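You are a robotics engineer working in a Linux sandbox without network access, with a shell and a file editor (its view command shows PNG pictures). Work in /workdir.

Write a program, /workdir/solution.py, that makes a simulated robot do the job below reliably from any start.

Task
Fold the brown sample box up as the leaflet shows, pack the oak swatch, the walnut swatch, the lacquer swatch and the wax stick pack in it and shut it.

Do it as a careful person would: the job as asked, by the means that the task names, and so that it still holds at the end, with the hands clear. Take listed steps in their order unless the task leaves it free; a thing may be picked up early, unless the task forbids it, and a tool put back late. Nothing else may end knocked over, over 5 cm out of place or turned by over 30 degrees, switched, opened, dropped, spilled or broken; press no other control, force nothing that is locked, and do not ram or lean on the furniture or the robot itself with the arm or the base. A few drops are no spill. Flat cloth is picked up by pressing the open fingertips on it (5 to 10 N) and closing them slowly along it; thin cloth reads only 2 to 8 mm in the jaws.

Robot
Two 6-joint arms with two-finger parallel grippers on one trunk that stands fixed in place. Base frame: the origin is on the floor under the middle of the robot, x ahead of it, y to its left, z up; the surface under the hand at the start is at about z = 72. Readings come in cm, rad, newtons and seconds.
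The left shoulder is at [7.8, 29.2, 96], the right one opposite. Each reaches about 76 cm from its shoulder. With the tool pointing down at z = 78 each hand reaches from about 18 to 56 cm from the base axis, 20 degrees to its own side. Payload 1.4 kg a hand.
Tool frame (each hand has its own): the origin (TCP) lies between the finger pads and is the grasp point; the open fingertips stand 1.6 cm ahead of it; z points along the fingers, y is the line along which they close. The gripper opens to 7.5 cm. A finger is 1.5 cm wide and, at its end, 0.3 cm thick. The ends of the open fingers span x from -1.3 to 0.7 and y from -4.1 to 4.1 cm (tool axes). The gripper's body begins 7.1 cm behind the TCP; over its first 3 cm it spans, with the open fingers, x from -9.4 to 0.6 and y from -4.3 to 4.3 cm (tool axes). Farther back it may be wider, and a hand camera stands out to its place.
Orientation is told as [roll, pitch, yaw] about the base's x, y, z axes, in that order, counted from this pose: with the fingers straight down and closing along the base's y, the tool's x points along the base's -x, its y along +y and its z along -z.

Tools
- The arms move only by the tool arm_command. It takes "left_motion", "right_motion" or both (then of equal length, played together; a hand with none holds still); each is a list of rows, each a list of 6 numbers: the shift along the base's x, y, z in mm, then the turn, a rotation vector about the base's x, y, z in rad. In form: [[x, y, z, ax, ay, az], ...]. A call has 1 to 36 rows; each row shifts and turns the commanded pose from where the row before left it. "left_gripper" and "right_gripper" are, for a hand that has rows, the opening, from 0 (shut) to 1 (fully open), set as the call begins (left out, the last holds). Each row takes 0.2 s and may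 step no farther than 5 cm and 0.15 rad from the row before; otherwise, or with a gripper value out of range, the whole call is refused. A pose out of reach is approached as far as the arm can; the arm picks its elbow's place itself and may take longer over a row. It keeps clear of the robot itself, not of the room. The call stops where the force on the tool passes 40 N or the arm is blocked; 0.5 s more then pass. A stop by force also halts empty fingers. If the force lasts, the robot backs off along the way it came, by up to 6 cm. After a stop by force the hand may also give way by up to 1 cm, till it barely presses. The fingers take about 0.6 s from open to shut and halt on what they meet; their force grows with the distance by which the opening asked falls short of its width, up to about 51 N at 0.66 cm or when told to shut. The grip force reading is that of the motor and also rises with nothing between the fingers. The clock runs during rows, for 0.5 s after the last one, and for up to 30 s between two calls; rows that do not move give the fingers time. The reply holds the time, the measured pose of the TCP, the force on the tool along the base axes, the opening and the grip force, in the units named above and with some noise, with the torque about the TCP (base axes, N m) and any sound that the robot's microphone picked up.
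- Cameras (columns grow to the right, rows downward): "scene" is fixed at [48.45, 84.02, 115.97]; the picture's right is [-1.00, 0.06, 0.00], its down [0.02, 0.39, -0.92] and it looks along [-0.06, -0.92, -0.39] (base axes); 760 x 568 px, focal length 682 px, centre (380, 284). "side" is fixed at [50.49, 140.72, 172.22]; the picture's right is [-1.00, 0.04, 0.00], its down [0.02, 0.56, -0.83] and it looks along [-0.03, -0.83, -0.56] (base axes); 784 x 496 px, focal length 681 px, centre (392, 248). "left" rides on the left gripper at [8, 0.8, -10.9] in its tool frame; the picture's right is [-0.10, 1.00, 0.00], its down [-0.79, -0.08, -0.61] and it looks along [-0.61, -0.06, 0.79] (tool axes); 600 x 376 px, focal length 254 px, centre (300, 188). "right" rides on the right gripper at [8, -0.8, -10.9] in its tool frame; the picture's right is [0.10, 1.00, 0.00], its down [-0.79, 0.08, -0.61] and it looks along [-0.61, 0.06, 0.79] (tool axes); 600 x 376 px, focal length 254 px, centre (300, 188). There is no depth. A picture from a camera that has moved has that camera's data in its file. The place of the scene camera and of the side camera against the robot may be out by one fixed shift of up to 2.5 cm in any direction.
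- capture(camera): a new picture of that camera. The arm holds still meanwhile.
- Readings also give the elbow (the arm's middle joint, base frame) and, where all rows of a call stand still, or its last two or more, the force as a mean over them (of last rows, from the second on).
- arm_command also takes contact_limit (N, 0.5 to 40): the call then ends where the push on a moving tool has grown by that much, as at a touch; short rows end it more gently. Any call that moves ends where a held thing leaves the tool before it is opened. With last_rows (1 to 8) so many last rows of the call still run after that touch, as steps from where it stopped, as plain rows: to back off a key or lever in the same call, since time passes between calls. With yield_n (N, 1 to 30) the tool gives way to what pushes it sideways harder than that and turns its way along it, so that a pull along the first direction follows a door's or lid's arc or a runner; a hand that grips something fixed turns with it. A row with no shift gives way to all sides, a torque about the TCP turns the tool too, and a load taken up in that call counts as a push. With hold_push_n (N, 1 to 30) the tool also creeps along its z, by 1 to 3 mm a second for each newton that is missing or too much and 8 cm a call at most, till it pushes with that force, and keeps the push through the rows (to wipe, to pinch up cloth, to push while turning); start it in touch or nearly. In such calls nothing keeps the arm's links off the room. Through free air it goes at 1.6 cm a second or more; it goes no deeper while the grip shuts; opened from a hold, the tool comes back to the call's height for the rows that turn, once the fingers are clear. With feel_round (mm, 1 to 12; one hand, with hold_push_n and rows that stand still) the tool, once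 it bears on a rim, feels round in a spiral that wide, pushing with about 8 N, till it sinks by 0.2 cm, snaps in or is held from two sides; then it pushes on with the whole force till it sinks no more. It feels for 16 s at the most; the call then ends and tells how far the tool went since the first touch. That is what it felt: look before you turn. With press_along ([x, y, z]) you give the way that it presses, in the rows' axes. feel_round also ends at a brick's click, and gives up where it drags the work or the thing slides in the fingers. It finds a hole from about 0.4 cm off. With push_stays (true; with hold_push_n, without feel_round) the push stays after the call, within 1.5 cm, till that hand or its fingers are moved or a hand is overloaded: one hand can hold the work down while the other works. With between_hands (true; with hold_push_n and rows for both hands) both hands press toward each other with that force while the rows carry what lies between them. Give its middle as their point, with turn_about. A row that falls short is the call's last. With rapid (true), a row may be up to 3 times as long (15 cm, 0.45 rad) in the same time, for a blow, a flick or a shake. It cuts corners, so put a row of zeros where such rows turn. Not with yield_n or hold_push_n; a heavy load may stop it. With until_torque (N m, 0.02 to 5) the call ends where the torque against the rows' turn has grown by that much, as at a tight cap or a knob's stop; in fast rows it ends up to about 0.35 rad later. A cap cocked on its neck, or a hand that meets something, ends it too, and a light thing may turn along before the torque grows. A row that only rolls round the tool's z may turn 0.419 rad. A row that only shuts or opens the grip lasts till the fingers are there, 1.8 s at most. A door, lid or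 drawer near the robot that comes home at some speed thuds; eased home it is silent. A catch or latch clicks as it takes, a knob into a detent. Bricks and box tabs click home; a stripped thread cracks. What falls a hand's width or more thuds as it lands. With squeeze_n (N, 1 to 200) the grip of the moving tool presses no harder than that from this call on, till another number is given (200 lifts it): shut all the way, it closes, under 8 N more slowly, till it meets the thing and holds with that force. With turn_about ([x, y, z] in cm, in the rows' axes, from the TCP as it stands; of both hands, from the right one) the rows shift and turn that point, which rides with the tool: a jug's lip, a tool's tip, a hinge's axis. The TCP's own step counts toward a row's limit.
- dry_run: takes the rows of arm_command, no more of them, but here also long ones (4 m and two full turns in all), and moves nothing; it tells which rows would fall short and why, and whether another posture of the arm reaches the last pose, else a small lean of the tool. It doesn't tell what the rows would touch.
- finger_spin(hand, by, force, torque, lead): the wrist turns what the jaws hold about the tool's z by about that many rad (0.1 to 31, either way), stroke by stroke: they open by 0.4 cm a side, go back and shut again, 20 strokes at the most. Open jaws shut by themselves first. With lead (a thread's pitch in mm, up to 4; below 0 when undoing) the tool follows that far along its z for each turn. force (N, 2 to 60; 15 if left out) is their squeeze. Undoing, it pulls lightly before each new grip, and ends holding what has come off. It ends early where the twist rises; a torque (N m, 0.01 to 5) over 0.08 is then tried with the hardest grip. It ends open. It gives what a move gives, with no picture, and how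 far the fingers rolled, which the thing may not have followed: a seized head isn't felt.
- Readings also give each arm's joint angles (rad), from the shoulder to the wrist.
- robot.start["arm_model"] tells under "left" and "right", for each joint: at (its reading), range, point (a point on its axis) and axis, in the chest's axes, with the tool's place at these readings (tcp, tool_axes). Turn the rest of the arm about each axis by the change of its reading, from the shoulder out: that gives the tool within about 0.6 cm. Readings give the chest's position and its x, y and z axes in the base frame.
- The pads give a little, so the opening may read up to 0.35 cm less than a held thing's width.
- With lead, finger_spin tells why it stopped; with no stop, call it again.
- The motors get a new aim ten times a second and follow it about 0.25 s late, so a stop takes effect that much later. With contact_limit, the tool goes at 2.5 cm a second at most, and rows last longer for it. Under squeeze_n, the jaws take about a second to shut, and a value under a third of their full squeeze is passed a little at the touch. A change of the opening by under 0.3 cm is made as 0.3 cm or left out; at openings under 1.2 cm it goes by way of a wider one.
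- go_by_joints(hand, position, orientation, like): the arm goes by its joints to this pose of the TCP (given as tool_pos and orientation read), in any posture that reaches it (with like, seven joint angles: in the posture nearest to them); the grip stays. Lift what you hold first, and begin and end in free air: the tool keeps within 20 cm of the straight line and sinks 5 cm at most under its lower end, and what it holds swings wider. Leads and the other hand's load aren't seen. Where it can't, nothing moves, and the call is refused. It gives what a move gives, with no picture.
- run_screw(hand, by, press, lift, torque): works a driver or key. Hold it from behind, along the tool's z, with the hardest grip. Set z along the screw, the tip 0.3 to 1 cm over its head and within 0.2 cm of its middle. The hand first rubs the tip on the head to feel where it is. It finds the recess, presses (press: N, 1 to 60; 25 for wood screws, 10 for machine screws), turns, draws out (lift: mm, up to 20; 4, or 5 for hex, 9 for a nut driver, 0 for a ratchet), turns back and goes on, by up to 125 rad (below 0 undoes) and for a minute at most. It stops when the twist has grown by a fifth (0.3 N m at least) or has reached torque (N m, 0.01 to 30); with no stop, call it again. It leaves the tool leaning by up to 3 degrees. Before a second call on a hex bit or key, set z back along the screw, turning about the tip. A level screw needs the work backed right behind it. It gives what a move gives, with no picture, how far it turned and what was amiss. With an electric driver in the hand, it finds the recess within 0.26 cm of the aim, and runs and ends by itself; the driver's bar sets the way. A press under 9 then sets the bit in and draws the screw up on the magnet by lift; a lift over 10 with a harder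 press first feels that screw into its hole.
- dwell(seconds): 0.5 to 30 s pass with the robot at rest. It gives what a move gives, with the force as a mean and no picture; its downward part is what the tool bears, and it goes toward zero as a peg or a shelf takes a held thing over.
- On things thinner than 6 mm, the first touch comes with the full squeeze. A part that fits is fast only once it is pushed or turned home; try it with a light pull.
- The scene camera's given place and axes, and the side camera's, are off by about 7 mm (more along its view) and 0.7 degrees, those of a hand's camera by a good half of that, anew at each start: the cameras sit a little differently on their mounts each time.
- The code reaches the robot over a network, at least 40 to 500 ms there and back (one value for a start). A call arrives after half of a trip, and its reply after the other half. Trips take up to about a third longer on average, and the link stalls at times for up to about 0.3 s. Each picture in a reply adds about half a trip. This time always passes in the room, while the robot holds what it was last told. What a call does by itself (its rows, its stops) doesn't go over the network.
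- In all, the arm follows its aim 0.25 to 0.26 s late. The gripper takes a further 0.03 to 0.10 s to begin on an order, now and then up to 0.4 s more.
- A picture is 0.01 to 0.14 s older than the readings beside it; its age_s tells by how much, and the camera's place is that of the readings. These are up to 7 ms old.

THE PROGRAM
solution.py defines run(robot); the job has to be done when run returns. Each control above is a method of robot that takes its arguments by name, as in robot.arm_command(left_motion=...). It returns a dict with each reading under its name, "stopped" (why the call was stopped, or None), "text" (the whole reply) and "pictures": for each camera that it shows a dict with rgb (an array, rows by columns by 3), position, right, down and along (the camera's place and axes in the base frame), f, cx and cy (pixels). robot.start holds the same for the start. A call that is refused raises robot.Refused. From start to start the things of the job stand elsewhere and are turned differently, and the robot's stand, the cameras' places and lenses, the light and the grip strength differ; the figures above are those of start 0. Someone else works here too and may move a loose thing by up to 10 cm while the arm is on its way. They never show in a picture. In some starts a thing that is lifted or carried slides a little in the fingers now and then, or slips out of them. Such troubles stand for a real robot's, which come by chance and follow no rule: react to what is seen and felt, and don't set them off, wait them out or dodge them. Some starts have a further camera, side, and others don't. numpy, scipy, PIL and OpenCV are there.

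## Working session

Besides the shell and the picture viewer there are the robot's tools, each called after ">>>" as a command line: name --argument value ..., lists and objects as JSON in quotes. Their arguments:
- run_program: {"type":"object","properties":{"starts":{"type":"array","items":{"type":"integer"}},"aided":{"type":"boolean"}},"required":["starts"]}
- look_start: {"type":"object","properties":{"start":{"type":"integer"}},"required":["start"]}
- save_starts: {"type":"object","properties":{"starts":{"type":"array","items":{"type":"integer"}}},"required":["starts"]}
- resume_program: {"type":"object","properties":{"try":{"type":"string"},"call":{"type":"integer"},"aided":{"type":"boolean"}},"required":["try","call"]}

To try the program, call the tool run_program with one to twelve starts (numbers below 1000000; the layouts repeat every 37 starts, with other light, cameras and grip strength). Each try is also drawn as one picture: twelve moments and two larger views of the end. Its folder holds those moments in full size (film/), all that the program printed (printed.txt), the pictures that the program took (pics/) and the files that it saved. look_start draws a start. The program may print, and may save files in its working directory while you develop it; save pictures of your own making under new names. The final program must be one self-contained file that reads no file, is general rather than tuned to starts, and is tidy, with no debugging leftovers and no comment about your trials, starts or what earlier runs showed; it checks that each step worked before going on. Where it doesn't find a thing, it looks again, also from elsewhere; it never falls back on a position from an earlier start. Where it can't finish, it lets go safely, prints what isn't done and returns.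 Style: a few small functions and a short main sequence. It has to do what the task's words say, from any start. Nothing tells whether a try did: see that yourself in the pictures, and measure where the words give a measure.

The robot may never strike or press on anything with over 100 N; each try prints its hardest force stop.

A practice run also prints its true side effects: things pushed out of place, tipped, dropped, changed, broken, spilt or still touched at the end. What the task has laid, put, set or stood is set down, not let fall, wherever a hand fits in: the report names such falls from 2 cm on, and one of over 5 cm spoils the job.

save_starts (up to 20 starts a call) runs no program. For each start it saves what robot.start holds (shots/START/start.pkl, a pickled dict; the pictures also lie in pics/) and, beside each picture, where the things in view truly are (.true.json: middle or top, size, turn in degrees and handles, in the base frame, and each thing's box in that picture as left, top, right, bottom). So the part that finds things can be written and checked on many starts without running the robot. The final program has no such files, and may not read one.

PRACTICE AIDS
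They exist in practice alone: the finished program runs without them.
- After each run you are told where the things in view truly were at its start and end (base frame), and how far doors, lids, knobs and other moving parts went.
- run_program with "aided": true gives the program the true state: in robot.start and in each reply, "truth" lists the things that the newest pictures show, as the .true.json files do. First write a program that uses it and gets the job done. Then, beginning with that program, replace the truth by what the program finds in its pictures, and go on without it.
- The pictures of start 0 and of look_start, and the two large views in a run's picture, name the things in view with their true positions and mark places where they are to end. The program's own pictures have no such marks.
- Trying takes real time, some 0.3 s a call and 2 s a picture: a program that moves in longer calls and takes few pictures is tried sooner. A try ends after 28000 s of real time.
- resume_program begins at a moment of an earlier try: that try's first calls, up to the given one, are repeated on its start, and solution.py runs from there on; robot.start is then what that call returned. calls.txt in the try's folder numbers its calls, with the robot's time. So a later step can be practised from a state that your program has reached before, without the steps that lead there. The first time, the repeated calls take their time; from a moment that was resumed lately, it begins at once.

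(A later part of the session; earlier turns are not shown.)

>>> run_program --starts '[75,81,82,83,85,87,89,90,92,93,94,95]' --aided true

```text
start 75: the program ran to its end; ended at 1838 s after 780 calls; force stops 0; side effects: none; picture: runs/077_start75/film.png
truly, at the start (base frame, cm): brown sample box middle [34.5, -20.5, 72.1], turned -125.0 degrees; oak swatch middle [60.4, 4.7, 72.9], turned -34.0 degrees; brown sample box inside top [34.7, -20.6, 72.3], turned -125.0 degrees; walnut swatch middle [33.7, 3.0, 72.9], turned -25.0 degrees; lacquer swatch middle [47.8, -4.5, 72.9], turned 89.0 degrees; wax stick pack middle [51.1, 3.4, 72.9], turned -147.0 degrees; brown sample box back wall middle [42.8, -26.2, 72.1], turned to -0.0 degrees (shut 90.0, open 0.0); brown sample box right side middle [28.2, -29.5, 72.1], turned to 0.0 degrees (shut 90.0, open 0.0); brown sample box right back ear middle [36.4, -35.2, 72.1], turned to 0.0 degrees (shut 90.0, open 0.0); brown sample box left side middle [40.8, -11.4, 72.1], turned to 0.0 degrees (shut 90.0, open 0.0); brown sample box front wall middle [26.3, -14.7, 72.1], turned to -0.0 degrees (shut 90.0, open 0.0); brown sample box left back ear middle [49.0, -17.1, 72.1], turned to 0.0 degrees (shut 90.0, open 0.0); brown sample box wall top middle [24.1, -13.2, 72.1], turned to -0.0 degrees (shut 90.0, open 0.0); brown sample box lid middle [50.5, -31.6, 72.1], turned to 0.0 degrees (shut 90.0, open 0.0); brown sample box right front ear middle [19.8, -23.7, 72.1], turned to -0.0 degrees (shut 90.0, open 0.0); brown sample box left front ear middle [32.4, -5.6, 72.1], turned to -0.0 degrees (shut 90.0, open 0.0)
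truly, at the end (base frame, cm): brown sample box middle [36.5, -12.4, 72.1], turned -168.0 degrees; oak swatch middle [40.9, -15.8, 73.2], turned -77.0 degrees; brown sample box inside top [36.6, -12.5, 72.3], turned -168.0 degrees; walnut swatch middle [34.3, -17.0, 73.2], turned 12.0 degrees; lacquer swatch middle [39.4, -10.0, 73.2], turned 12.0 degrees; wax stick pack middle [33.2, -11.4, 73.2], turned 11.0 degrees; brown sample box right back ear middle [32.2, -20.8, 74.5], turned to 89.4 degrees (shut 90.0, open 0.0); brown sample box back wall middle [38.2, -20.0, 74.5], turned to 87.5 degrees (shut 90.0, open 0.0); brown sample box right lid wing middle [28.9, -14.5, 74.9], turned to 100.3 degrees (shut 90.0, open 0.0); brown sample box right side middle [28.1, -14.2, 74.5], turned to 90.0 degrees (shut 90.0, open 0.0); brown sample box lid middle [36.7, -13.1, 76.6], turned to 94.2 degrees (shut 90.0, open 0.0); brown sample box left back ear middle [44.0, -18.3, 74.5], turned to 89.4 degrees (shut 90.0, open 0.0); brown sample box right front ear middle [29.4, -6.4, 74.5], turned to 89.6 degrees (shut 90.0, open 0.0); brown sample box wall top middle [35.0, -5.2, 76.8], turned to 92.2 degrees (shut 90.0, open 0.0); watch pillow middle [0.0, -66.5, 73.9], turned -45.0 degrees; brown sample box left lid wing middle [44.7, -11.1, 74.8], turned to 87.8 degrees (shut 90.0, open 0.0)
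truly, parts that move: brown sample box back wall turns from 90 (shut) to 0 (open) degrees: -0 at the start, -1.2 to 90.5 on the way, 87.5 at the end; brown sample box right side turns from 90 (shut) to 0 (open) degrees: 0 at the start, 0 to 142.3 on the way, 90 at the end; brown sample box right back ear turns from 90 (shut) to 0 (open) degrees: 0 at the start, -18.1 to 148.5 on the way, 89.4 at the end; brown sample box left side turns from 90 (shut) to 0 (open) degrees: 0 at the start, 0 to 154.6 on the way, 90.1 at the end; brown sample box front wall turns from 90 (shut) to 0 (open) degrees: -0 at the start, -0.1 to 90.6 on the way, 89.4 at the end; brown sample box left back ear turns from 90 (shut) to 0 (open) degrees: 0 at the start, -53.5 to 149.7 on the way, 89.4 at the end; brown sample box wall top turns from 90 (shut) to 0 (open) degrees: -0 at the start, -0.2 to 94 on the way, 92.2 at the end; brown sample box lid turns from 90 (shut) to 0 (open) degrees: 0 at the start, -1.4 to 94.8 on the way, 94.2 at the end
The box is folded, packed and shut.

start 81: the program ran to its end; ended at 1901 s after 703 calls; force stops 1, the hardest at 40 N; side effects: none; picture: runs/077_start81/film.png
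truly, at the start (base frame, cm): brown sample box middle [41.5, -21.0, 72.1], turned -70.0 degrees; oak swatch middle [33.2, 4.2, 72.9], turned 159.0 degrees; brown sample box inside top [41.7, -21.0, 72.3], turned -70.0 degrees; walnut swatch middle [52.3, 11.5, 72.9], turned 175.0 degrees; lacquer swatch middle [55.3, 19.8, 72.9], turned -71.0 degrees; wax stick pack middle [45.4, 4.2, 72.9], turned -176.0 degrees; brown sample box left front ear middle [28.2, -14.2, 72.1], turned to -0.0 degrees (shut 90.0, open 0.0); brown sample box left side middle [37.8, -10.7, 72.1], turned to 0.0 degrees (shut 90.0, open 0.0); brown sample box wall top middle [29.6, -25.4, 72.1], turned to -0.0 degrees (shut 90.0, open 0.0); brown sample box front wall middle [32.1, -24.5, 72.1], turned to -0.0 degrees (shut 90.0, open 0.0); brown sample box inner wall middle [27.1, -26.3, 72.1], turned to -0.0 degrees (shut 90.0, open 0.0); brown sample box left back ear middle [47.2, -7.3, 72.1], turned to 0.0 degrees (shut 90.0, open 0.0); brown sample box back wall middle [51.0, -17.6, 72.1], turned to -0.0 degrees (shut 90.0, open 0.0); brown sample box right front ear middle [35.7, -34.9, 72.1], turned to -0.0 degrees (shut 90.0, open 0.0); brown sample box right side middle [45.3, -31.4, 72.1], turned to 0.0 degrees (shut 90.0, open 0.0); brown sample box left lid wing middle [56.8, -4.9, 72.1], turned to 0.0 degrees (shut 90.0, open 0.0)
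truly, at the end (base frame, cm): brown sample box middle [39.6, -10.1, 72.1], turned -167.0 degrees; oak swatch middle [44.2, -13.5, 73.2], turned -167.0 degrees; brown sample box inside top [39.7, -10.3, 72.3], turned -167.0 degrees; walnut swatch middle [37.7, -14.6, 73.2], turned -167.0 degrees; lacquer swatch middle [42.6, -7.9, 73.2], turned -77.0 degrees; wax stick pack middle [36.3, -9.2, 73.2], turned 13.0 degrees; brown sample box right back ear middle [35.4, -18.6, 74.5], turned to 89.4 degrees (shut 90.0, open 0.0); brown sample box right lid wing middle [32.1, -12.3, 74.8], turned to 102.1 degrees (shut 90.0, open 0.0); brown sample box back wall middle [41.4, -17.7, 74.5], turned to 87.5 degrees (shut 90.0, open 0.0); brown sample box right side middle [31.2, -12.1, 74.5], turned to 90.4 degrees (shut 90.0, open 0.0); brown sample box lid middle [39.8, -10.8, 76.6], turned to 94.7 degrees (shut 90.0, open 0.0); brown sample box left back ear middle [47.1, -16.0, 74.5], turned to 89.4 degrees (shut 90.0, open 0.0); brown sample box right front ear middle [32.4, -4.3, 74.5], turned to 89.6 degrees (shut 90.0, open 0.0)
truly, parts that move: brown sample box left front ear turns from 90 (shut) to 0 (open) degrees: -0 at the start, -32.9 to 142 on the way, 89.6 at the end; brown sample box left side turns from 90 (shut) to 0 (open) degrees: 0 at the start, 0 to 149.4 on the way, 89.7 at the end; brown sample box wall top turns from 90 (shut) to 0 (open) degrees: -0 at the start, -1.2 to 93.8 on the way, 91.9 at the end; brown sample box front wall turns from 90 (shut) to 0 (open) degrees: -0 at the start, -0.1 to 90.6 on the way, 89.4 at the end; brown sample box inner wall turns from 90 (shut) to 0 (open) degrees: -0 at the start, -0 to 128.9 on the way, 87.2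 at the end; brown sample box left back ear turns from 90 (shut) to 0 (open) degrees: 0 at the start, -33.6 to 148.9 on the way, 89.4 at the end; brown sample box back wall turns from 90 (shut) to 0 (open) degrees: -0 at the start, -1.2 to 90.5 on the way, 87.5 at the end; brown sample box right front ear turns from 90 (shut) to 0 (open) degrees: -0 at the start, -42.8 to 149.4 on the way, 89.6 at the end
The box is folded, packed and shut.

start 82: the program ran to its end; ended at 1964 s after 851 calls; force stops 1, the hardest at 40 N; side effects: none; picture: runs/077_start82/film.png
truly, at the start (base frame, cm): brown sample box middle [33.8, -24.8, 72.1], turned -122.0 degrees; oak swatch middle [51.4, 5.6, 72.9], turned 78.0 degrees; brown sample box inside top [33.9, -24.9, 72.3], turned -122.0 degrees; walnut swatch middle [70.4, 5.6, 72.9], turned 103.0 degrees; lacquer swatch middle [45.9, -8.6, 72.9], turned 109.0 degrees; wax stick pack middle [57.0, -13.6, 72.9], turned 79.0 degrees; brown sample box front wall middle [25.3, -19.4, 72.1], turned to -0.0 degrees (shut 90.0, open 0.0); brown sample box right side middle [27.8, -34.1, 72.1], turned to 0.0 degrees (shut 90.0, open 0.0); brown sample box wall top middle [23.0, -18.0, 72.1], turned to -0.0 degrees (shut 90.0, open 0.0); brown sample box right front ear middle [19.2, -28.6, 72.1], turned to -0.0 degrees (shut 90.0, open 0.0); brown sample box back wall middle [42.2, -30.2, 72.1], turned to -0.0 degrees (shut 90.0, open 0.0); brown sample box inner wall middle [20.8, -16.6, 72.1], turned to 0.0 degrees (shut 90.0, open 0.0); brown sample box left side middle [39.7, -15.5, 72.1], turned to 0.0 degrees (shut 90.0, open 0.0); brown sample box right back ear middle [36.3, -39.4, 72.1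], turned to 0.0 degrees (shut 90.0, open 0.0); brown sample box left front ear middle [31.0, -10.0, 72.1], turned to -0.0 degrees (shut 90.0, open 0.0); brown sample box left back ear middle [48.1, -20.9, 72.1], turned to 0.0 degrees (shut 90.0, open 0.0)
truly, at the end (base frame, cm): brown sample box middle [39.1, -10.2, 72.1], turned -163.0 degrees; oak swatch middle [43.6, -13.3, 73.2], turned 18.0 degrees; brown sample box inside top [39.2, -10.3, 72.3], turned -163.0 degrees; walnut swatch middle [37.5, -15.0, 73.2], turned 17.0 degrees; lacquer swatch middle [41.9, -8.0, 73.2], turned 18.0 degrees; wax stick pack middle [35.7, -9.6, 73.2], turned 16.0 degrees; brown sample box right back ear middle [35.5, -19.0, 74.5], turned to 89.4 degrees (shut 90.0, open 0.0); brown sample box right lid wing middle [31.8, -12.9, 74.8], turned to 101.8 degrees (shut 90.0, open 0.0); brown sample box right side middle [30.8, -12.7, 74.5], turned to 89.7 degrees (shut 90.0, open 0.0); brown sample box back wall middle [41.4, -17.6, 74.5], turned to 87.6 degrees (shut 90.0, open 0.0); brown sample box lid middle [39.3, -10.8, 76.5], turned to 95.1 degrees (shut 90.0, open 0.0); brown sample box left back ear middle [47.0, -15.4, 74.5], turned to 89.4 degrees (shut 90.0, open 0.0); watch pillow middle [-4.2, -62.2, 73.9], turned -45.0 degrees; brown sample box right front ear middle [31.5, -4.8, 74.5], turned to 89.6 degrees (shut 90.0, open 0.0); watch pillow middle [3.5, -70.0, 73.9], turned -45.0 degrees
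truly, parts that move: brown sample box front wall turns from 90 (shut) to 0 (open) degrees: -0 at the start, -0.1 to 90.6 on the way, 89.4 at the end; brown sample box right side turns from 90 (shut) to 0 (open) degrees: 0 at the start, 0 to 141.9 on the way, 89.7 at the end; brown sample box wall top turns from 90 (shut) to 0 (open) degrees: -0 at the start, -0.2 to 94.5 on the way, 92.7 at the end; brown sample box right front ear turns from 90 (shut) to 0 (open) degrees: -0 at the start, -16 to 148.8 on the way, 89.6 at the end; brown sample box back wall turns from 90 (shut) to 0 (open) degrees: -0 at the start, -0.8 to 90.5 on the way, 87.6 at the end; brown sample box inner wall turns from 90 (shut) to 0 (open) degrees: 0 at the start, 0 to 126.3 on the way, 86.5 at the end; brown sample box left side turns from 90 (shut) to 0 (open) degrees: 0 at the start, 0 to 153.8 on the way, 89.7 at the end; brown sample box right back ear turns from 90 (shut) to 0 (open) degrees: 0 at the start, -16 to 148.7 on the way, 89.4 at the end
The box is folded, packed and shut.

start 83: the program ran to its end; ended at 2367 s after 1058 calls; force stops 2, the hardest at 40 N; side effects: none; picture: runs/077_start83/film.png
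truly, at the start (base frame, cm): brown sample box middle [44.5, -23.8, 72.1], turned -134.0 degrees; oak swatch middle [55.6, 8.6, 72.9], turned -83.0 degrees; brown sample box inside top [44.6, -23.9, 72.3], turned -134.0 degrees; walnut swatch middle [50.3, 15.2, 72.9], turned 171.0 degrees; lacquer swatch middle [53.4, -2.0, 72.9], turned -25.0 degrees; wax stick pack middle [64.5, -3.8, 72.9], turned -173.0 degrees; brown sample box front wall middle [37.3, -16.9, 72.1], turned to -0.0 degrees (shut 90.0, open 0.0); brown sample box wall top middle [35.3, -15.0, 72.1], turned to -0.0 degrees (shut 90.0, open 0.0); brown sample box inner wall middle [33.4, -13.2, 72.1], turned to 0.0 degrees (shut 90.0, open 0.0); brown sample box right front ear middle [29.5, -24.6, 72.1], turned to -0.0 degrees (shut 90.0, open 0.0); brown sample box left front ear middle [44.8, -8.8, 72.1], turned to -0.0 degrees (shut 90.0, open 0.0); brown sample box right side middle [36.9, -31.7, 72.1], turned to 0.0 degrees (shut 90.0, open 0.0); brown sample box left side middle [52.1, -15.9, 72.1], turned to 0.0 degrees (shut 90.0, open 0.0); brown sample box back wall middle [51.7, -30.8, 72.1], turned to -0.0 degrees (shut 90.0, open 0.0); brown sample box right back ear middle [44.1, -38.6, 72.1], turned to 0.0 degrees (shut 90.0, open 0.0); brown sample box left back ear middle [59.3, -22.8, 72.1], turned to 0.0 degrees (shut 90.0, open 0.0)
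truly, at the end (base frame, cm): brown sample box middle [38.4, -14.5, 72.1], turned -169.0 degrees; oak swatch middle [42.4, -18.2, 73.2], turned -170.0 degrees; brown sample box inside top [38.5, -14.7, 72.3], turned -169.0 degrees; walnut swatch middle [36.1, -19.4, 73.2], turned -172.0 degrees; lacquer swatch middle [41.5, -11.9, 73.2], turned -170.0 degrees; wax stick pack middle [34.8, -12.9, 73.2], turned -80.0 degrees; brown sample box right back ear middle [34.0, -22.8, 74.5], turned to 89.4 degrees (shut 90.0, open 0.0); brown sample box right lid wing middle [30.8, -16.4, 74.8], turned to 99.6 degrees (shut 90.0, open 0.0); brown sample box back wall middle [39.9, -22.1, 74.5], turned to 87.5 degrees (shut 90.0, open 0.0); brown sample box right side middle [30.0, -16.1, 74.5], turned to 90.4 degrees (shut 90.0, open 0.0); brown sample box lid middle [38.6, -15.2, 76.6], turned to 94.4 degrees (shut 90.0, open 0.0); brown sample box left back ear middle [45.7, -20.6, 74.5], turned to 89.4 degrees (shut 90.0, open 0.0); watch pillow middle [-0.7, -58.7, 73.9], turned -45.0 degrees; brown sample box right front ear middle [31.4, -8.4, 74.5], turned to 89.6 degrees (shut 90.0, open 0.0); watch pillow middle [7.1, -66.5, 73.9], turned -45.0 degrees; brown sample box wall top middle [37.0, -7.3, 76.9], turned to 88.0 degrees (shut 90.0, open 0.0)
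truly, parts that move: brown sample box front wall turns from 90 (shut) to 0 (open) degrees: -0 at the start, -0.2 to 90.6 on the way, 89.4 at the end; brown sample box wall top turns from 90 (shut) to 0 (open) degrees: -0 at the start, -0.6 to 89.9 on the way, 88 at the end; brown sample box inner wall turns from 90 (shut) to 0 (open) degrees: 0 at the start, 0 to 130.3 on the way, 91.1 at the end; brown sample box right front ear turns from 90 (shut) to 0 (open) degrees: -0 at the start, -48.7 to 149.2 on the way, 89.6 at the end; brown sample box left front ear turns from 90 (shut) to 0 (open) degrees: -0 at the start, -63.4 to 141.1 on the way, 89.6 at the end; brown sample box right side turns from 90 (shut) to 0 (open) degrees: 0 at the start, 0 to 153.4 on the way, 90.4 at the end; brown sample box left side turns from 90 (shut) to 0 (open) degrees: 0 at the start, 0 to 156 on the way, 89.7 at the end; brown sample box back wall turns from 90 (shut) to 0 (open) degrees: -0 at the start, -1.5 to 90.5 on the way, 87.5 at the end
The box is folded, packed and shut.

start 85: the program ran to its end; ended at 1917 s after 692 calls; force stops 0; side effects: none; picture: runs/077_start85/film.png
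truly, at the start (base frame, cm): brown sample box middle [35.9, -15.6, 72.1], turned -129.0 degrees; oak swatch middle [55.6, 15.4, 72.9], turned 141.0 degrees; brown sample box inside top [36.0, -15.7, 72.3], turned -129.0 degrees; walnut swatch middle [37.9, 10.5, 72.9], turned 41.0 degrees; lacquer swatch middle [49.1, 7.6, 72.9], turned 72.0 degrees; wax stick pack middle [60.5, 22.0, 72.9], turned -80.0 degrees; brown sample box wall top middle [26.0, -7.6, 72.1], turned to -0.0 degrees (shut 90.0, open 0.0); brown sample box inner wall middle [24.0, -5.9, 72.1], turned to 0.0 degrees (shut 90.0, open 0.0); brown sample box front wall middle [28.1, -9.3, 72.1], turned to -0.0 degrees (shut 90.0, open 0.0); brown sample box right front ear middle [21.0, -17.7, 72.1], turned to -0.0 degrees (shut 90.0, open 0.0); brown sample box left front ear middle [34.9, -0.6, 72.1], turned to -0.0 degrees (shut 90.0, open 0.0); brown sample box right side middle [28.9, -24.2, 72.1], turned to 0.0 degrees (shut 90.0, open 0.0); brown sample box left side middle [42.8, -7.1, 72.1], turned to 0.0 degrees (shut 90.0, open 0.0); brown sample box back wall middle [43.6, -22.0, 72.1], turned to -0.0 degrees (shut 90.0, open 0.0); brown sample box right back ear middle [36.6, -30.5, 72.1], turned to 0.0 degrees (shut 90.0, open 0.0); brown sample box left back ear middle [50.5, -13.4, 72.1], turned to 0.0 degrees (shut 90.0, open 0.0)
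truly, at the end (base frame, cm): brown sample box middle [37.7, -12.4, 72.1], turned -173.0 degrees; oak swatch middle [41.8, -16.3, 73.2], turned 8.0 degrees; brown sample box inside top [37.8, -12.5, 72.3], turned -173.0 degrees; walnut swatch middle [35.1, -16.4, 73.2], turned 8.0 degrees; lacquer swatch middle [40.7, -10.2, 73.2], turned -172.0 degrees; wax stick pack middle [34.3, -10.8, 73.2], turned -172.0 degrees; brown sample box right back ear middle [32.7, -20.4, 74.5], turned to 89.4 degrees (shut 90.0, open 0.0); brown sample box back wall middle [38.7, -20.1, 74.5], turned to 87.5 degrees (shut 90.0, open 0.0); brown sample box right lid wing middle [30.0, -13.9, 74.8], turned to 102.2 degrees (shut 90.0, open 0.0); brown sample box right side middle [29.2, -13.5, 74.5], turned to 89.9 degrees (shut 90.0, open 0.0); brown sample box lid middle [37.8, -13.1, 76.6], turned to 94.8 degrees (shut 90.0, open 0.0); watch pillow middle [3.5, -62.9, 73.9], turned -45.0 degrees; brown sample box left back ear middle [44.6, -18.9, 74.5], turned to 89.4 degrees (shut 90.0, open 0.0); brown sample box right front ear middle [31.1, -5.8, 74.5], turned to 89.6 degrees (shut 90.0, open 0.0); brown sample box left lid wing middle [45.7, -11.8, 74.8], turned to 98.5 degrees (shut 90.0, open 0.0); brown sample box wall top middle [36.8, -5.1, 76.9], turned to 87.4 degrees (shut 90.0, open 0.0)
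truly, parts that move: brown sample box wall top turns from 90 (shut) to 0 (open) degrees: -0 at the start, -0 to 88.2 on the way, 87.4 at the end; brown sample box inner wall turns from 90 (shut) to 0 (open) degrees: 0 at the start, -0.1 to 131.2 on the way, 91.8 at the end; brown sample box front wall turns from 90 (shut) to 0 (open) degrees: -0 at the start, -0.2 to 90.6 on the way, 89.4 at the end; brown sample box right front ear turns from 90 (shut) to 0 (open) degrees: -0 at the start, -25.9 to 149.5 on the way, 89.6 at the end; brown sample box left front ear turns from 90 (shut) to 0 (open) degrees: -0 at the start, -41.7 to 148.6 on the way, 89.6 at the end; brown sample box right side turns from 90 (shut) to 0 (open) degrees: 0 at the start, 0 to 145.3 on the way, 89.9 at the end; brown sample box left side turns from 90 (shut) to 0 (open) degrees: 0 at the start, 0 to 151.5 on the way, 89.9 at the end; brown sample box back wall turns from 90 (shut) to 0 (open) degrees: -0 at the start, -1.3 to 90.5 on the way, 87.5 at the end
The box is folded, packed and shut.

start 87: the program ran to its end; ended at 2044 s after 782 calls; force stops 0; side effects: none; picture: runs/077_start87/film.png
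truly, at the start (base frame, cm): brown sample box middle [42.1, -23.3, 72.1], turned -103.0 degrees; oak swatch middle [39.7, 21.0, 72.9], turned 63.0 degrees; brown sample box inside top [42.2, -23.3, 72.3], turned -103.0 degrees; walnut swatch middle [37.2, 9.8, 72.9], turned -93.0 degrees; lacquer swatch middle [46.6, 8.5, 72.9], turned 3.0 degrees; wax stick pack middle [58.3, -0.6, 72.9], turned 82.0 degrees; brown sample box front wall middle [32.3, -20.9, 72.1], turned to -0.0 degrees (shut 90.0, open 0.0); brown sample box wall top middle [29.7, -20.3, 72.1], turned to -0.0 degrees (shut 90.0, open 0.0); brown sample box inner wall middle [27.1, -19.7, 72.1], turned to -0.0 degrees (shut 90.0, open 0.0); brown sample box right front ear middle [29.6, -31.6, 72.1], turned to -0.0 degrees (shut 90.0, open 0.0); brown sample box right side middle [39.5, -34.0, 72.1], turned to 0.0 degrees (shut 90.0, open 0.0); brown sample box left front ear middle [34.7, -10.2, 72.1], turned to -0.0 degrees (shut 90.0, open 0.0); brown sample box left side middle [44.7, -12.6, 72.1], turned to 0.0 degrees (shut 90.0, open 0.0); brown sample box back wall middle [51.8, -25.6, 72.1], turned to -0.0 degrees (shut 90.0, open 0.0); brown sample box right back ear middle [49.2, -36.3, 72.1], turned to 0.0 degrees (shut 90.0, open 0.0); brown sample box left back ear middle [54.3, -14.9, 72.1], turned to 0.0 degrees (shut 90.0, open 0.0)
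truly, at the end (base frame, cm): brown sample box middle [40.0, -8.4, 72.1], turned -172.0 degrees; oak swatch middle [43.6, -12.4, 73.2], turned 9.0 degrees; brown sample box inside top [40.0, -8.6, 72.3], turned -172.0 degrees; walnut swatch middle [37.7, -12.6, 73.2], turned -172.0 degrees; lacquer swatch middle [43.3, -6.4, 73.2], turned 8.0 degrees; wax stick pack middle [36.8, -7.1, 73.2], turned 8.0 degrees; brown sample box right back ear middle [35.0, -16.5, 74.5], turned to 89.4 degrees (shut 90.0, open 0.0); brown sample box back wall middle [41.0, -16.1, 74.5], turned to 87.5 degrees (shut 90.0, open 0.0); brown sample box right lid wing middle [32.3, -9.9, 74.9], turned to 102.5 degrees (shut 90.0, open 0.0); brown sample box right side middle [31.4, -9.6, 74.5], turned to 90.4 degrees (shut 90.0, open 0.0); brown sample box lid middle [40.0, -9.1, 76.7], turned to 94.1 degrees (shut 90.0, open 0.0); brown sample box left back ear middle [46.9, -14.9, 74.5], turned to 89.4 degrees (shut 90.0, open 0.0)
truly, parts that move: brown sample box front wall turns from 90 (shut) to 0 (open) degrees: -0 at the start, -0.2 to 90.6 on the way, 89.4 at the end; brown sample box wall top turns from 90 (shut) to 0 (open) degrees: -0 at the start, -0.3 to 89.7 on the way, 87.9 at the end; brown sample box inner wall turns from 90 (shut) to 0 (open) degrees: -0 at the start, -0 to 129 on the way, 91.2 at the end; brown sample box right front ear turns from 90 (shut) to 0 (open) degrees: -0 at the start, -28.4 to 149.5 on the way, 89.6 at the end; brown sample box right side turns from 90 (shut) to 0 (open) degrees: 0 at the start, 0 to 148.4 on the way, 90.4 at the end; brown sample box left front ear turns from 90 (shut) to 0 (open) degrees: -0 at the start, -14.6 to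 143 on the way, 89.6 at the end; brown sample box left side turns from 90 (shut) to 0 (open) degrees: 0 at the start, 0 to 143.2 on the way, 89.7 at the end; brown sample box back wall turns from 90 (shut) to 0 (open) degrees: -0 at the start, -1.6 to 90.5 on the way, 87.5 at the end
The box is folded, packed and shut.

start 89: the program ran to its end; ended at 1830 s after 753 calls; force stops 0; side effects: none; picture: runs/077_start89/film.png
truly, at the start (base frame, cm): brown sample box middle [45.5, -16.6, 72.1], turned -168.0 degrees; oak swatch middle [64.7, 23.5, 72.9], turned 68.0 degrees; brown sample box inside top [45.6, -16.7, 72.3], turned -168.0 degrees; walnut swatch middle [54.2, 18.9, 72.9], turned -109.0 degrees; lacquer swatch middle [55.1, 6.3, 72.9], turned 128.0 degrees; wax stick pack middle [74.2, 14.2, 72.9], turned -158.0 degrees; brown sample box right front ear middle [32.6, -8.9, 72.1], turned to -0.0 degrees (shut 90.0, open 0.0); brown sample box right side middle [34.8, -18.9, 72.1], turned to 0.0 degrees (shut 90.0, open 0.0); brown sample box front wall middle [43.4, -6.8, 72.1], turned to -0.0 degrees (shut 90.0, open 0.0); brown sample box wall top middle [42.8, -4.1, 72.1], turned to -0.0 degrees (shut 90.0, open 0.0); brown sample box inner wall middle [42.2, -1.6, 72.1], turned to 0.0 degrees (shut 90.0, open 0.0); brown sample box right back ear middle [36.9, -28.7, 72.1], turned to 0.0 degrees (shut 90.0, open 0.0); brown sample box back wall middle [47.7, -26.4, 72.1], turned to -0.0 degrees (shut 90.0, open 0.0); brown sample box left front ear middle [54.1, -4.2, 72.1], turned to -0.0 degrees (shut 90.0, open 0.0); brown sample box left side middle [56.3, -14.2, 72.1], turned to 0.0 degrees (shut 90.0, open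 0.0); brown sample box right lid wing middle [40.0, -38.1, 72.1], turned to 0.0 degrees (shut 90.0, open 0.0)
truly, at the end (base frame, cm): brown sample box middle [39.0, -10.6, 72.1], turned -167.0 degrees; oak swatch middle [43.4, -14.0, 73.2], turned 14.0 degrees; brown sample box inside top [39.0, -10.7, 72.3], turned -167.0 degrees; walnut swatch middle [37.4, -15.0, 73.2], turned -166.0 degrees; lacquer swatch middle [41.8, -8.5, 73.2], turned -167.0 degrees; wax stick pack middle [35.2, -9.6, 73.2], turned 14.0 degrees; brown sample box right back ear middle [34.9, -19.1, 74.5], turned to 89.4 degrees (shut 90.0, open 0.0); watch pillow middle [7.1, -59.4, 73.9], turned -45.0 degrees; brown sample box back wall middle [40.8, -18.1, 74.5], turned to 87.5 degrees (shut 90.0, open 0.0); brown sample box right lid wing middle [31.5, -12.9, 74.8], turned to 101.8 degrees (shut 90.0, open 0.0); brown sample box right side middle [30.6, -12.6, 74.5], turned to 89.9 degrees (shut 90.0, open 0.0); brown sample box lid middle [39.2, -11.2, 76.5], turned to 95.1 degrees (shut 90.0, open 0.0); brown sample box left back ear middle [46.6, -16.3, 74.5], turned to 89.4 degrees (shut 90.0, open 0.0); long divider middle [-4.1, -60.6, 74.7], turned -45.0 degrees; brown sample box right front ear middle [31.7, -4.8, 74.5], turned to 89.6 degrees (shut 90.0, open 0.0)
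truly, parts that move: brown sample box right front ear turns from 90 (shut) to 0 (open) degrees: -0 at the start, -21.9 to 149.5 on the way, 89.6 at the end; brown sample box right side turns from 90 (shut) to 0 (open) degrees: 0 at the start, 0 to 144.1 on the way, 89.9 at the end; brown sample box front wall turns from 90 (shut) to 0 (open) degrees: -0 at the start, -0.1 to 90.6 on the way, 89.4 at the end; brown sample box wall top turns from 90 (shut) to 0 (open) degrees: -0 at the start, -0.1 to 94.2 on the way, 92.3 at the end; brown sample box inner wall turns from 90 (shut) to 0 (open) degrees: 0 at the start, 0 to 133.1 on the way, 86.8 at the end; brown sample box right back ear turns from 90 (shut) to 0 (open) degrees: 0 at the start, -21.9 to 148.9 on the way, 89.4 at the end; brown sample box back wall turns from 90 (shut) to 0 (open) degrees: -0 at the start, -1.3 to 90.5 on the way, 87.5 at the end; brown sample box left front ear turns from 90 (shut) to 0 (open) degrees: -0 at the start, -21.1 to 148.7 on the way, 89.6 at the end
The box is folded, packed and shut.

start 90: the program ran to its end; ended at 2040 s after 840 calls; force stops 0; side effects: none; picture: runs/077_start90/film.png
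truly, at the start (base frame, cm): brown sample box middle [37.1, -3.8, 72.1], turned -167.0 degrees; oak swatch middle [54.3, 10.6, 72.9], turned 41.0 degrees; brown sample box inside top [37.1, -3.9, 72.3], turned -167.0 degrees; walnut swatch middle [66.1, 14.1, 72.9], turned 90.0 degrees; lacquer swatch middle [61.3, 21.5, 72.9], turned -136.0 degrees; wax stick pack middle [58.9, 1.5, 72.9], turned -69.0 degrees; brown sample box inner wall middle [33.5, 11.2, 72.1], turned to 0.0 degrees (shut 90.0, open 0.0); brown sample box right side middle [26.3, -6.3, 72.1], turned to 0.0 degrees (shut 90.0, open 0.0); brown sample box right back ear middle [28.7, -16.0, 72.1], turned to 0.0 degrees (shut 90.0, open 0.0); brown sample box back wall middle [39.4, -13.5, 72.1], turned to -0.0 degrees (shut 90.0, open 0.0); brown sample box wall top middle [34.1, 8.6, 72.1], turned to -0.0 degrees (shut 90.0, open 0.0); brown sample box left front ear middle [45.4, 8.7, 72.1], turned to -0.0 degrees (shut 90.0, open 0.0); brown sample box front wall middle [34.8, 6.0, 72.1], turned to -0.0 degrees (shut 90.0, open 0.0); brown sample box right front ear middle [24.0, 3.7, 72.1], turned to -0.0 degrees (shut 90.0, open 0.0); brown sample box right lid wing middle [31.9, -25.4, 72.1], turned to 0.0 degrees (shut 90.0, open 0.0); brown sample box lid middle [41.6, -22.8, 72.1], turned to 0.0 degrees (shut 90.0, open 0.0)
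truly, at the end (base frame, cm): brown sample box middle [40.5, -9.4, 72.1], turned -174.0 degrees; oak swatch middle [44.3, -13.4, 73.2], turned 6.0 degrees; brown sample box inside top [40.5, -9.5, 72.3], turned -174.0 degrees; walnut swatch middle [38.3, -13.8, 73.2], turned 6.0 degrees; lacquer swatch middle [43.7, -7.1, 73.2], turned -174.0 degrees; wax stick pack middle [37.5, -8.2, 73.2], turned 6.0 degrees; brown sample box right back ear middle [35.3, -17.3, 74.5], turned to 89.4 degrees (shut 90.0, open 0.0); brown sample box back wall middle [41.3, -17.1, 74.5], turned to 87.6 degrees (shut 90.0, open 0.0); watch pillow middle [3.5, -62.9, 73.9], turned -45.0 degrees; brown sample box right lid wing middle [32.7, -10.7, 74.8], turned to 102.4 degrees (shut 90.0, open 0.0); brown sample box right side middle [31.9, -10.3, 74.5], turned to 89.7 degrees (shut 90.0, open 0.0); brown sample box lid middle [40.5, -10.1, 76.5], turned to 95.1 degrees (shut 90.0, open 0.0); brown sample box left back ear middle [47.2, -16.0, 74.5], turned to 89.4 degrees (shut 90.0, open 0.0)
truly, parts that move: brown sample box inner wall turns from 90 (shut) to 0 (open) degrees: 0 at the start, 0 to 126 on the way, 87 at the end; brown sample box right side turns from 90 (shut) to 0 (open) degrees: 0 at the start, 0 to 144.6 on the way, 89.7 at the end; brown sample box right back ear turns from 90 (shut) to 0 (open) degrees: 0 at the start, -23.2 to 150.7 on the way, 89.4 at the end; brown sample box back wall turns from 90 (shut) to 0 (open) degrees: -0 at the start, -1.4 to 90.5 on the way, 87.6 at the end; brown sample box wall top turns from 90 (shut) to 0 (open) degrees: -0 at the start, -1 to 94 on the way, 92.1 at the end; brown sample box left front ear turns from 90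 (shut) to 0 (open) degrees: -0 at the start, -26.9 to 149.1 on the way, 89.6 at the end; brown sample box front wall turns from 90 (shut) to 0 (open) degrees: -0 at the start, -0.7 to 90.9 on the way, 89.4 at the end; brown sample box right front ear turns from 90 (shut) to 0 (open) degrees: -0 at the start, -23.2 to 149.1 on the way, 89.6 at the end
The box is folded, packed and shut.

start 92: the program ran to its end; ended at 2571 s after 965 calls; force stops 1, the hardest at 54 N; side effects: none; picture: runs/077_start92/film.png
truly, at the start (base frame, cm): brown sample box middle [37.6, -3.4, 72.1], turned -148.0 degrees; oak swatch middle [53.1, 14.7, 72.9], turned -69.0 degrees; brown sample box inside top [37.7, -3.6, 72.3], turned -148.0 degrees; walnut swatch middle [68.5, 11.1, 72.9], turned 131.0 degrees; lacquer swatch middle [60.2, 1.2, 72.9], turned 14.0 degrees; wax stick pack middle [62.6, 22.3, 72.9], turned 113.0 degrees; brown sample box right side middle [28.3, -9.3, 72.1], turned to 0.0 degrees (shut 90.0, open 0.0); brown sample box right back ear middle [33.6, -17.7, 72.1], turned to 0.0 degrees (shut 90.0, open 0.0); brown sample box back wall middle [42.9, -11.9, 72.1], turned to -0.0 degrees (shut 90.0, open 0.0); brown sample box right front ear middle [22.8, -0.6, 72.1], turned to -0.0 degrees (shut 90.0, open 0.0); brown sample box front wall middle [32.3, 5.1, 72.1], turned to -0.0 degrees (shut 90.0, open 0.0); brown sample box wall top middle [30.8, 7.3, 72.1], turned to -0.0 degrees (shut 90.0, open 0.0); brown sample box left front ear middle [41.5, 11.1, 72.1], turned to -0.0 degrees (shut 90.0, open 0.0); brown sample box inner wall middle [29.4, 9.6, 72.1], turned to -0.0 degrees (shut 90.0, open 0.0); brown sample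 box left side middle [46.9, 2.4, 72.1], turned to 0.0 degrees (shut 90.0, open 0.0); brown sample box right lid wing middle [39.7, -25.5, 72.1], turned to 0.0 degrees (shut 90.0, open 0.0)
truly, at the end (base frame, cm): brown sample box middle [36.6, -10.9, 72.1], turned -176.0 degrees; oak swatch middle [40.4, -14.6, 73.2], turned -176.0 degrees; brown sample box inside top [36.6, -11.1, 72.3], turned -176.0 degrees; walnut swatch middle [33.9, -15.2, 73.2], turned -176.0 degrees; lacquer swatch middle [39.8, -8.6, 73.2], turned -85.0 degrees; wax stick pack middle [33.4, -9.6, 73.2], turned 4.0 degrees; brown sample box right back ear middle [31.1, -18.7, 74.5], turned to 89.4 degrees (shut 90.0, open 0.0); brown sample box back wall middle [37.1, -18.6, 74.5], turned to 87.5 degrees (shut 90.0, open 0.0); watch pillow middle [7.1, -59.4, 73.9], turned -45.0 degrees; watch pillow middle [-0.7, -51.6, 73.9], turned -45.0 degrees; brown sample box right lid wing middle [28.8, -11.9, 74.9], turned to 102.4 degrees (shut 90.0, open 0.0); brown sample box right side middle [27.9, -11.6, 74.5], turned to 89.8 degrees (shut 90.0, open 0.0); brown sample box lid middle [36.6, -11.6, 76.6], turned to 94.3 degrees (shut 90.0, open 0.0); brown sample box left back ear middle [43.1, -17.8, 74.5], turned to 89.4 degrees (shut 90.0, open 0.0); long divider middle [-4.1, -60.6, 74.7], turned -45.0 degrees; brown sample box left lid wing middle [44.5, -10.8, 74.8], turned to 97.5 degrees (shut 90.0, open 0.0)
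truly, parts that move: brown sample box right side turns from 90 (shut) to 0 (open) degrees: 0 at the start, 0 to 148.9 on the way, 89.8 at the end; brown sample box right back ear turns from 90 (shut) to 0 (open) degrees: 0 at the start, -31.6 to 148.2 on the way, 89.4 at the end; brown sample box back wall turns from 90 (shut) to 0 (open) degrees: -0 at the start, -1.7 to 90.5 on the way, 87.5 at the end; brown sample box right front ear turns from 90 (shut) to 0 (open) degrees: -0 at the start, -31.4 to 149.9 on the way, 89.6 at the end; brown sample box front wall turns from 90 (shut) to 0 (open) degrees: -0 at the start, -0.1 to 90.6 on the way, 89.5 at the end; brown sample box wall top turns from 90 (shut) to 0 (open) degrees: -0 at the start, -0.2 to 82.2 on the way, 79.5 at the end; brown sample box left front ear turns from 90 (shut) to 0 (open) degrees: -0 at the start, -67.3 to 148.7 on the way, 89.6 at the end; brown sample box inner wall turns from 90 (shut) to 0 (open) degrees: -0 at the start, -0 to 139.5 on the way, 99.5 at the end
The box is folded, packed and shut.

start 93: the program ran to its end; ended at 1815 s after 782 calls; force stops 0; side effects: none; picture: runs/077_start93/film.png
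truly, at the start (base frame, cm): brown sample box middle [28.6, -22.7, 72.1], turned -129.0 degrees; oak swatch middle [58.4, 15.4, 72.9], turned 102.0 degrees; brown sample box inside top [28.7, -22.8, 72.3], turned -129.0 degrees; walnut swatch middle [55.0, -14.6, 72.9], turned -79.0 degrees; lacquer swatch middle [68.1, 7.2, 72.9], turned -81.0 degrees; wax stick pack middle [55.7, -2.6, 72.9], turned 106.0 degrees; brown sample box front wall middle [20.8, -16.3, 72.1], turned to -0.0 degrees (shut 90.0, open 0.0); brown sample box left side middle [35.6, -14.2, 72.1], turned to 0.0 degrees (shut 90.0, open 0.0); brown sample box wall top middle [18.7, -14.6, 72.1], turned to -0.0 degrees (shut 90.0, open 0.0); brown sample box left front ear middle [27.6, -7.7, 72.1], turned to -0.0 degrees (shut 90.0, open 0.0); brown sample box inner wall middle [16.7, -13.0, 72.1], turned to -0.0 degrees (shut 90.0, open 0.0); brown sample box back wall middle [36.4, -29.0, 72.1], turned to -0.0 degrees (shut 90.0, open 0.0); brown sample box right side middle [21.6, -31.2, 72.1], turned to 0.0 degrees (shut 90.0, open 0.0); brown sample box left back ear middle [43.3, -20.5, 72.1], turned to 0.0 degrees (shut 90.0, open 0.0); brown sample box right front ear middle [13.7, -24.7, 72.1], turned to -0.0 degrees (shut 90.0, open 0.0); brown sample box right back ear middle [29.4, -37.5, 72.1], turned to 0.0 degrees (shut 90.0, open 0.0)
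truly, at the end (base frame, cm): brown sample box middle [39.5, -12.8, 72.1], turned -171.0 degrees; oak swatch middle [43.4, -16.4, 73.2], turned 7.0 degrees; brown sample box inside top [39.5, -13.0, 72.3], turned -171.0 degrees; walnut swatch middle [37.1, -17.6, 73.2], turned 9.0 degrees; lacquer swatch middle [42.6, -11.0, 73.2], turned -173.0 degrees; wax stick pack middle [36.4, -12.0, 73.2], turned -171.0 degrees; brown sample box right back ear middle [34.6, -21.0, 74.5], turned to 89.4 degrees (shut 90.0, open 0.0); brown sample box back wall middle [40.6, -20.5, 74.5], turned to 87.3 degrees (shut 90.0, open 0.0); brown sample box right lid wing middle [31.8, -14.4, 75.1], turned to 101.6 degrees (shut 90.0, open 0.0); brown sample box right side middle [30.9, -14.1, 74.5], turned to 90.1 degrees (shut 90.0, open 0.0); brown sample box lid middle [39.6, -13.5, 76.9], turned to 92.6 degrees (shut 90.0, open 0.0); brown sample box left back ear middle [46.5, -19.2, 74.5], turned to 89.4 degrees (shut 90.0, open 0.0); brown sample box right front ear middle [32.7, -6.4, 74.5], turned to 89.6 degrees (shut 90.0, open 0.0); brown sample box wall top middle [38.4, -5.6, 76.9], turned to 80.2 degrees (shut 90.0, open 0.0); brown sample box left lid wing middle [47.4, -12.1, 75.1], turned to 98.8 degrees (shut 90.0, open 0.0); brown sample box lid flap middle [38.5, -6.4, 75.0], turned to 87.0 degrees (shut 90.0, open 0.0)
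truly, parts that move: brown sample box front wall turns from 90 (shut) to 0 (open) degrees: -0 at the start, -0.6 to 91.1 on the way, 89.5 at the end; brown sample box left side turns from 90 (shut) to 0 (open) degrees: 0 at the start, 0 to 146 on the way, 89.5 at the end; brown sample box wall top turns from 90 (shut) to 0 (open) degrees: -0 at the start, -0.3 to 81.7 on the way, 80.2 at the end; brown sample box left front ear turns from 90 (shut) to 0 (open) degrees: -0 at the start, -23 to 141.9 on the way, 89.6 at the end; brown sample box inner wall turns from 90 (shut) to 0 (open) degrees: -0 at the start, -0 to 130.9 on the way, 98.8 at the end; brown sample box back wall turns from 90 (shut) to 0 (open) degrees: -0 at the start, -2.2 to 90.5 on the way, 87.3 at the end; brown sample box right side turns from 90 (shut) to 0 (open) degrees: 0 at the start, 0 to 142.4 on the way, 90.1 at the end; brown sample box left back ear turns from 90 (shut) to 0 (open) degrees: 0 at the start, -23.4 to 149.2 on the way, 89.4 at the end
The box is folded, packed and shut.

start 94: the program ran to its end; ended at 1962 s after 847 calls; force stops 0; side effects: none; picture: runs/077_start94/film.png
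truly, at the start (base frame, cm): brown sample box middle [38.6, -18.7, 72.1], turned -139.0 degrees; oak swatch middle [55.1, -1.4, 72.9], turned -137.0 degrees; brown sample box inside top [38.7, -18.8, 72.3], turned -139.0 degrees; walnut swatch middle [56.9, 12.7, 72.9], turned -49.0 degrees; lacquer swatch middle [45.2, 5.6, 72.9], turned -92.0 degrees; wax stick pack middle [37.2, 10.5, 72.9], turned -3.0 degrees; brown sample box front wall middle [32.0, -11.1, 72.1], turned to -0.0 degrees (shut 90.0, open 0.0); brown sample box right side middle [30.3, -25.9, 72.1], turned to 0.0 degrees (shut 90.0, open 0.0); brown sample box wall top middle [30.2, -9.1, 72.1], turned to -0.0 degrees (shut 90.0, open 0.0); brown sample box right front ear middle [23.6, -18.2, 72.1], turned to -0.0 degrees (shut 90.0, open 0.0); brown sample box inner wall middle [28.5, -7.1, 72.1], turned to 0.0 degrees (shut 90.0, open 0.0); brown sample box back wall middle [45.2, -26.2, 72.1], turned to -0.0 degrees (shut 90.0, open 0.0); brown sample box left side middle [46.9, -11.4, 72.1], turned to 0.0 degrees (shut 90.0, open 0.0); brown sample box left front ear middle [40.2, -3.7, 72.1], turned to -0.0 degrees (shut 90.0, open 0.0); brown sample box right back ear middle [36.9, -33.4, 72.1], turned to 0.0 degrees (shut 90.0, open 0.0); brown sample box left back ear middle [53.5, -18.9, 72.1], turned to 0.0 degrees (shut 90.0, open 0.0)
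truly, at the end (base frame, cm): brown sample box middle [39.9, -10.3, 72.1], turned -174.0 degrees; oak swatch middle [43.6, -13.9, 73.2], turned -173.0 degrees; brown sample box inside top [39.9, -10.5, 72.3], turned -174.0 degrees; walnut swatch middle [37.3, -14.3, 73.2], turned -84.0 degrees; lacquer swatch middle [43.1, -8.2, 73.2], turned -175.0 degrees; wax stick pack middle [36.8, -8.7, 73.2], turned 5.0 degrees; brown sample box right back ear middle [34.7, -18.3, 74.5], turned to 89.4 degrees (shut 90.0, open 0.0); brown sample box back wall middle [40.7, -18.0, 74.5], turned to 87.5 degrees (shut 90.0, open 0.0); brown sample box right lid wing middle [32.1, -11.6, 74.7], turned to 101.2 degrees (shut 90.0, open 0.0); brown sample box right side middle [31.3, -11.2, 74.5], turned to 89.7 degrees (shut 90.0, open 0.0); watch pillow middle [3.5, -62.9, 73.9], turned -45.0 degrees; brown sample box lid middle [40.0, -11.0, 76.5], turned to 95.1 degrees (shut 90.0, open 0.0); brown sample box left back ear middle [46.6, -17.0, 74.5], turned to 89.5 degrees (shut 90.0, open 0.0)
truly, parts that move: brown sample box front wall turns from 90 (shut) to 0 (open) degrees: -0 at the start, -1 to 90.6 on the way, 89.4 at the end; brown sample box right side turns from 90 (shut) to 0 (open) degrees: 0 at the start, 0 to 151.2 on the way, 89.7 at the end; brown sample box wall top turns from 90 (shut) to 0 (open) degrees: -0 at the start, -0.6 to 84.1 on the way, 83.3 at the end; brown sample box right front ear turns from 90 (shut) to 0 (open) degrees: -0 at the start, -40.7 to 149.5 on the way, 89.6 at the end; brown sample box inner wall turns from 90 (shut) to 0 (open) degrees: 0 at the start, 0 to 128.9 on the way, 95.8 at the end; brown sample box back wall turns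 from 90 (shut) to 0 (open) degrees: -0 at the start, -1.1 to 90.5 on the way, 87.5 at the end; brown sample box left side turns from 90 (shut) to 0 (open) degrees: 0 at the start, 0 to 149.9 on the way, 89.7 at the end; brown sample box left front ear turns from 90 (shut) to 0 (open) degrees: -0 at the start, -35.3 to 142.5 on the way, 89.6 at the end
The box is folded, packed and shut.

start 95: the program ran to its end; ended at 678 s after 290 calls; force stops 0; side effects: none; picture: runs/077_start95/film.png
truly, at the start (base frame, cm): brown sample box middle [30.1, -9.6, 72.1], turned -147.0 degrees; oak swatch middle [44.0, 15.5, 72.9], turned 46.0 degrees; brown sample box inside top [30.1, -9.8, 72.3], turned -147.0 degrees; walnut swatch middle [55.6, -6.4, 72.9], turned 57.0 degrees; lacquer swatch middle [59.4, 15.0, 72.9], turned -126.0 degrees; wax stick pack middle [50.7, 10.9, 72.9], turned 6.0 degrees; brown sample box back wall middle [35.5, -18.0, 72.1], turned to -0.0 degrees (shut 90.0, open 0.0); brown sample box left back ear middle [44.7, -12.0, 72.1], turned to 0.0 degrees (shut 90.0, open 0.0); brown sample box left side middle [39.3, -3.7, 72.1], turned to 0.0 degrees (shut 90.0, open 0.0); brown sample box lid middle [40.6, -26.0, 72.1], turned to 0.0 degrees (shut 90.0, open 0.0); brown sample box left lid wing middle [49.2, -20.9, 72.1], turned to 0.0 degrees (shut 90.0, open 0.0); brown sample box left front ear middle [33.8, 5.0, 72.1], turned to -0.0 degrees (shut 90.0, open 0.0); brown sample box right back ear middle [26.2, -23.9, 72.1], turned to 0.0 degrees (shut 90.0, open 0.0); brown sample box right side middle [20.8, -15.6, 72.1], turned to 0.0 degrees (shut 90.0, open 0.0); brown sample box front wall middle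 [24.6, -1.2, 72.1], turned to -0.0 degrees (shut 90.0, open 0.0); brown sample box right lid wing middle [32.4, -31.7, 72.1], turned to 0.0 degrees (shut 90.0, open 0.0)
truly, at the end (base frame, cm): brown sample box middle [62.4, 30.5, 73.7], turned -107.0 degrees; oak swatch middle [64.0, 40.9, 72.9], turned 78.0 degrees; brown sample box inside top [62.5, 30.4, 73.9], turned -107.0 degrees; walnut swatch middle [53.4, 32.2, 72.9], turned 100.0 degrees; lacquer swatch middle [59.4, 15.0, 72.9], turned -126.0 degrees; wax stick pack middle [44.5, -57.4, 72.9], turned -34.0 degrees; brown sample box inner wall middle [47.7, 34.9, 74.9], turned to 1.1 degrees (shut 90.0, open 0.0); brown sample box wall top middle [50.2, 34.1, 74.7], turned to 0.3 degrees (shut 90.0, open 0.0); brown sample box right front ear middle [50.0, 24.5, 76.3], turned to -7.3 degrees (shut 90.0, open 0.0); brown sample box left front ear middle [55.3, 41.9, 77.3], turned to 6.8 degrees (shut 90.0, open 0.0); brown sample box front wall middle [52.8, 33.4, 74.5], turned to 0.2 degrees (shut 90.0, open 0.0)
truly, parts that move: brown sample box back wall turns from 90 (shut) to 0 (open) degrees: -0 at the start, -1.1 to 13.8 on the way, 1.2 at the end; brown sample box left back ear turns from 90 (shut) to 0 (open) degrees: 0 at the start, -36.6 to 0.1 on the way, -17.7 at the end; brown sample box left side turns from 90 (shut) to 0 (open) degrees: 0 at the start, 0 to 150 on the way, 72.8 at the end; brown sample box lid turns from 90 (shut) to 0 (open) degrees: 0 at the start, -0.3 to 1.8 on the way, 1.8 at the end; brown sample box left lid wing turns from 90 (shut) to 0 (open) degrees: 0 at the start, 0 to 0.2 on the way, 0.2 at the end; brown sample box left front ear turns from 90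 (shut) to 0 (open) degrees: -0 at the start, -36 to 27.5 on the way, 6.8 at the end; brown sample box right back ear turns from 90 (shut) to 0 (open) degrees: 0 at the start, -21.9 to 1.2 on the way, -8 at the end; brown sample box right side turns from 90 (shut) to 0 (open) degrees: 0 at the start, 0 to 143.9 on the way, 85.4 at the end
Stopped: the walnut swatch is not where it was. Not done: fold in the ears; fold up and lock the front wall; fold the lid's flaps; pack the swatches and the wax stick pack; shut the lid.
```

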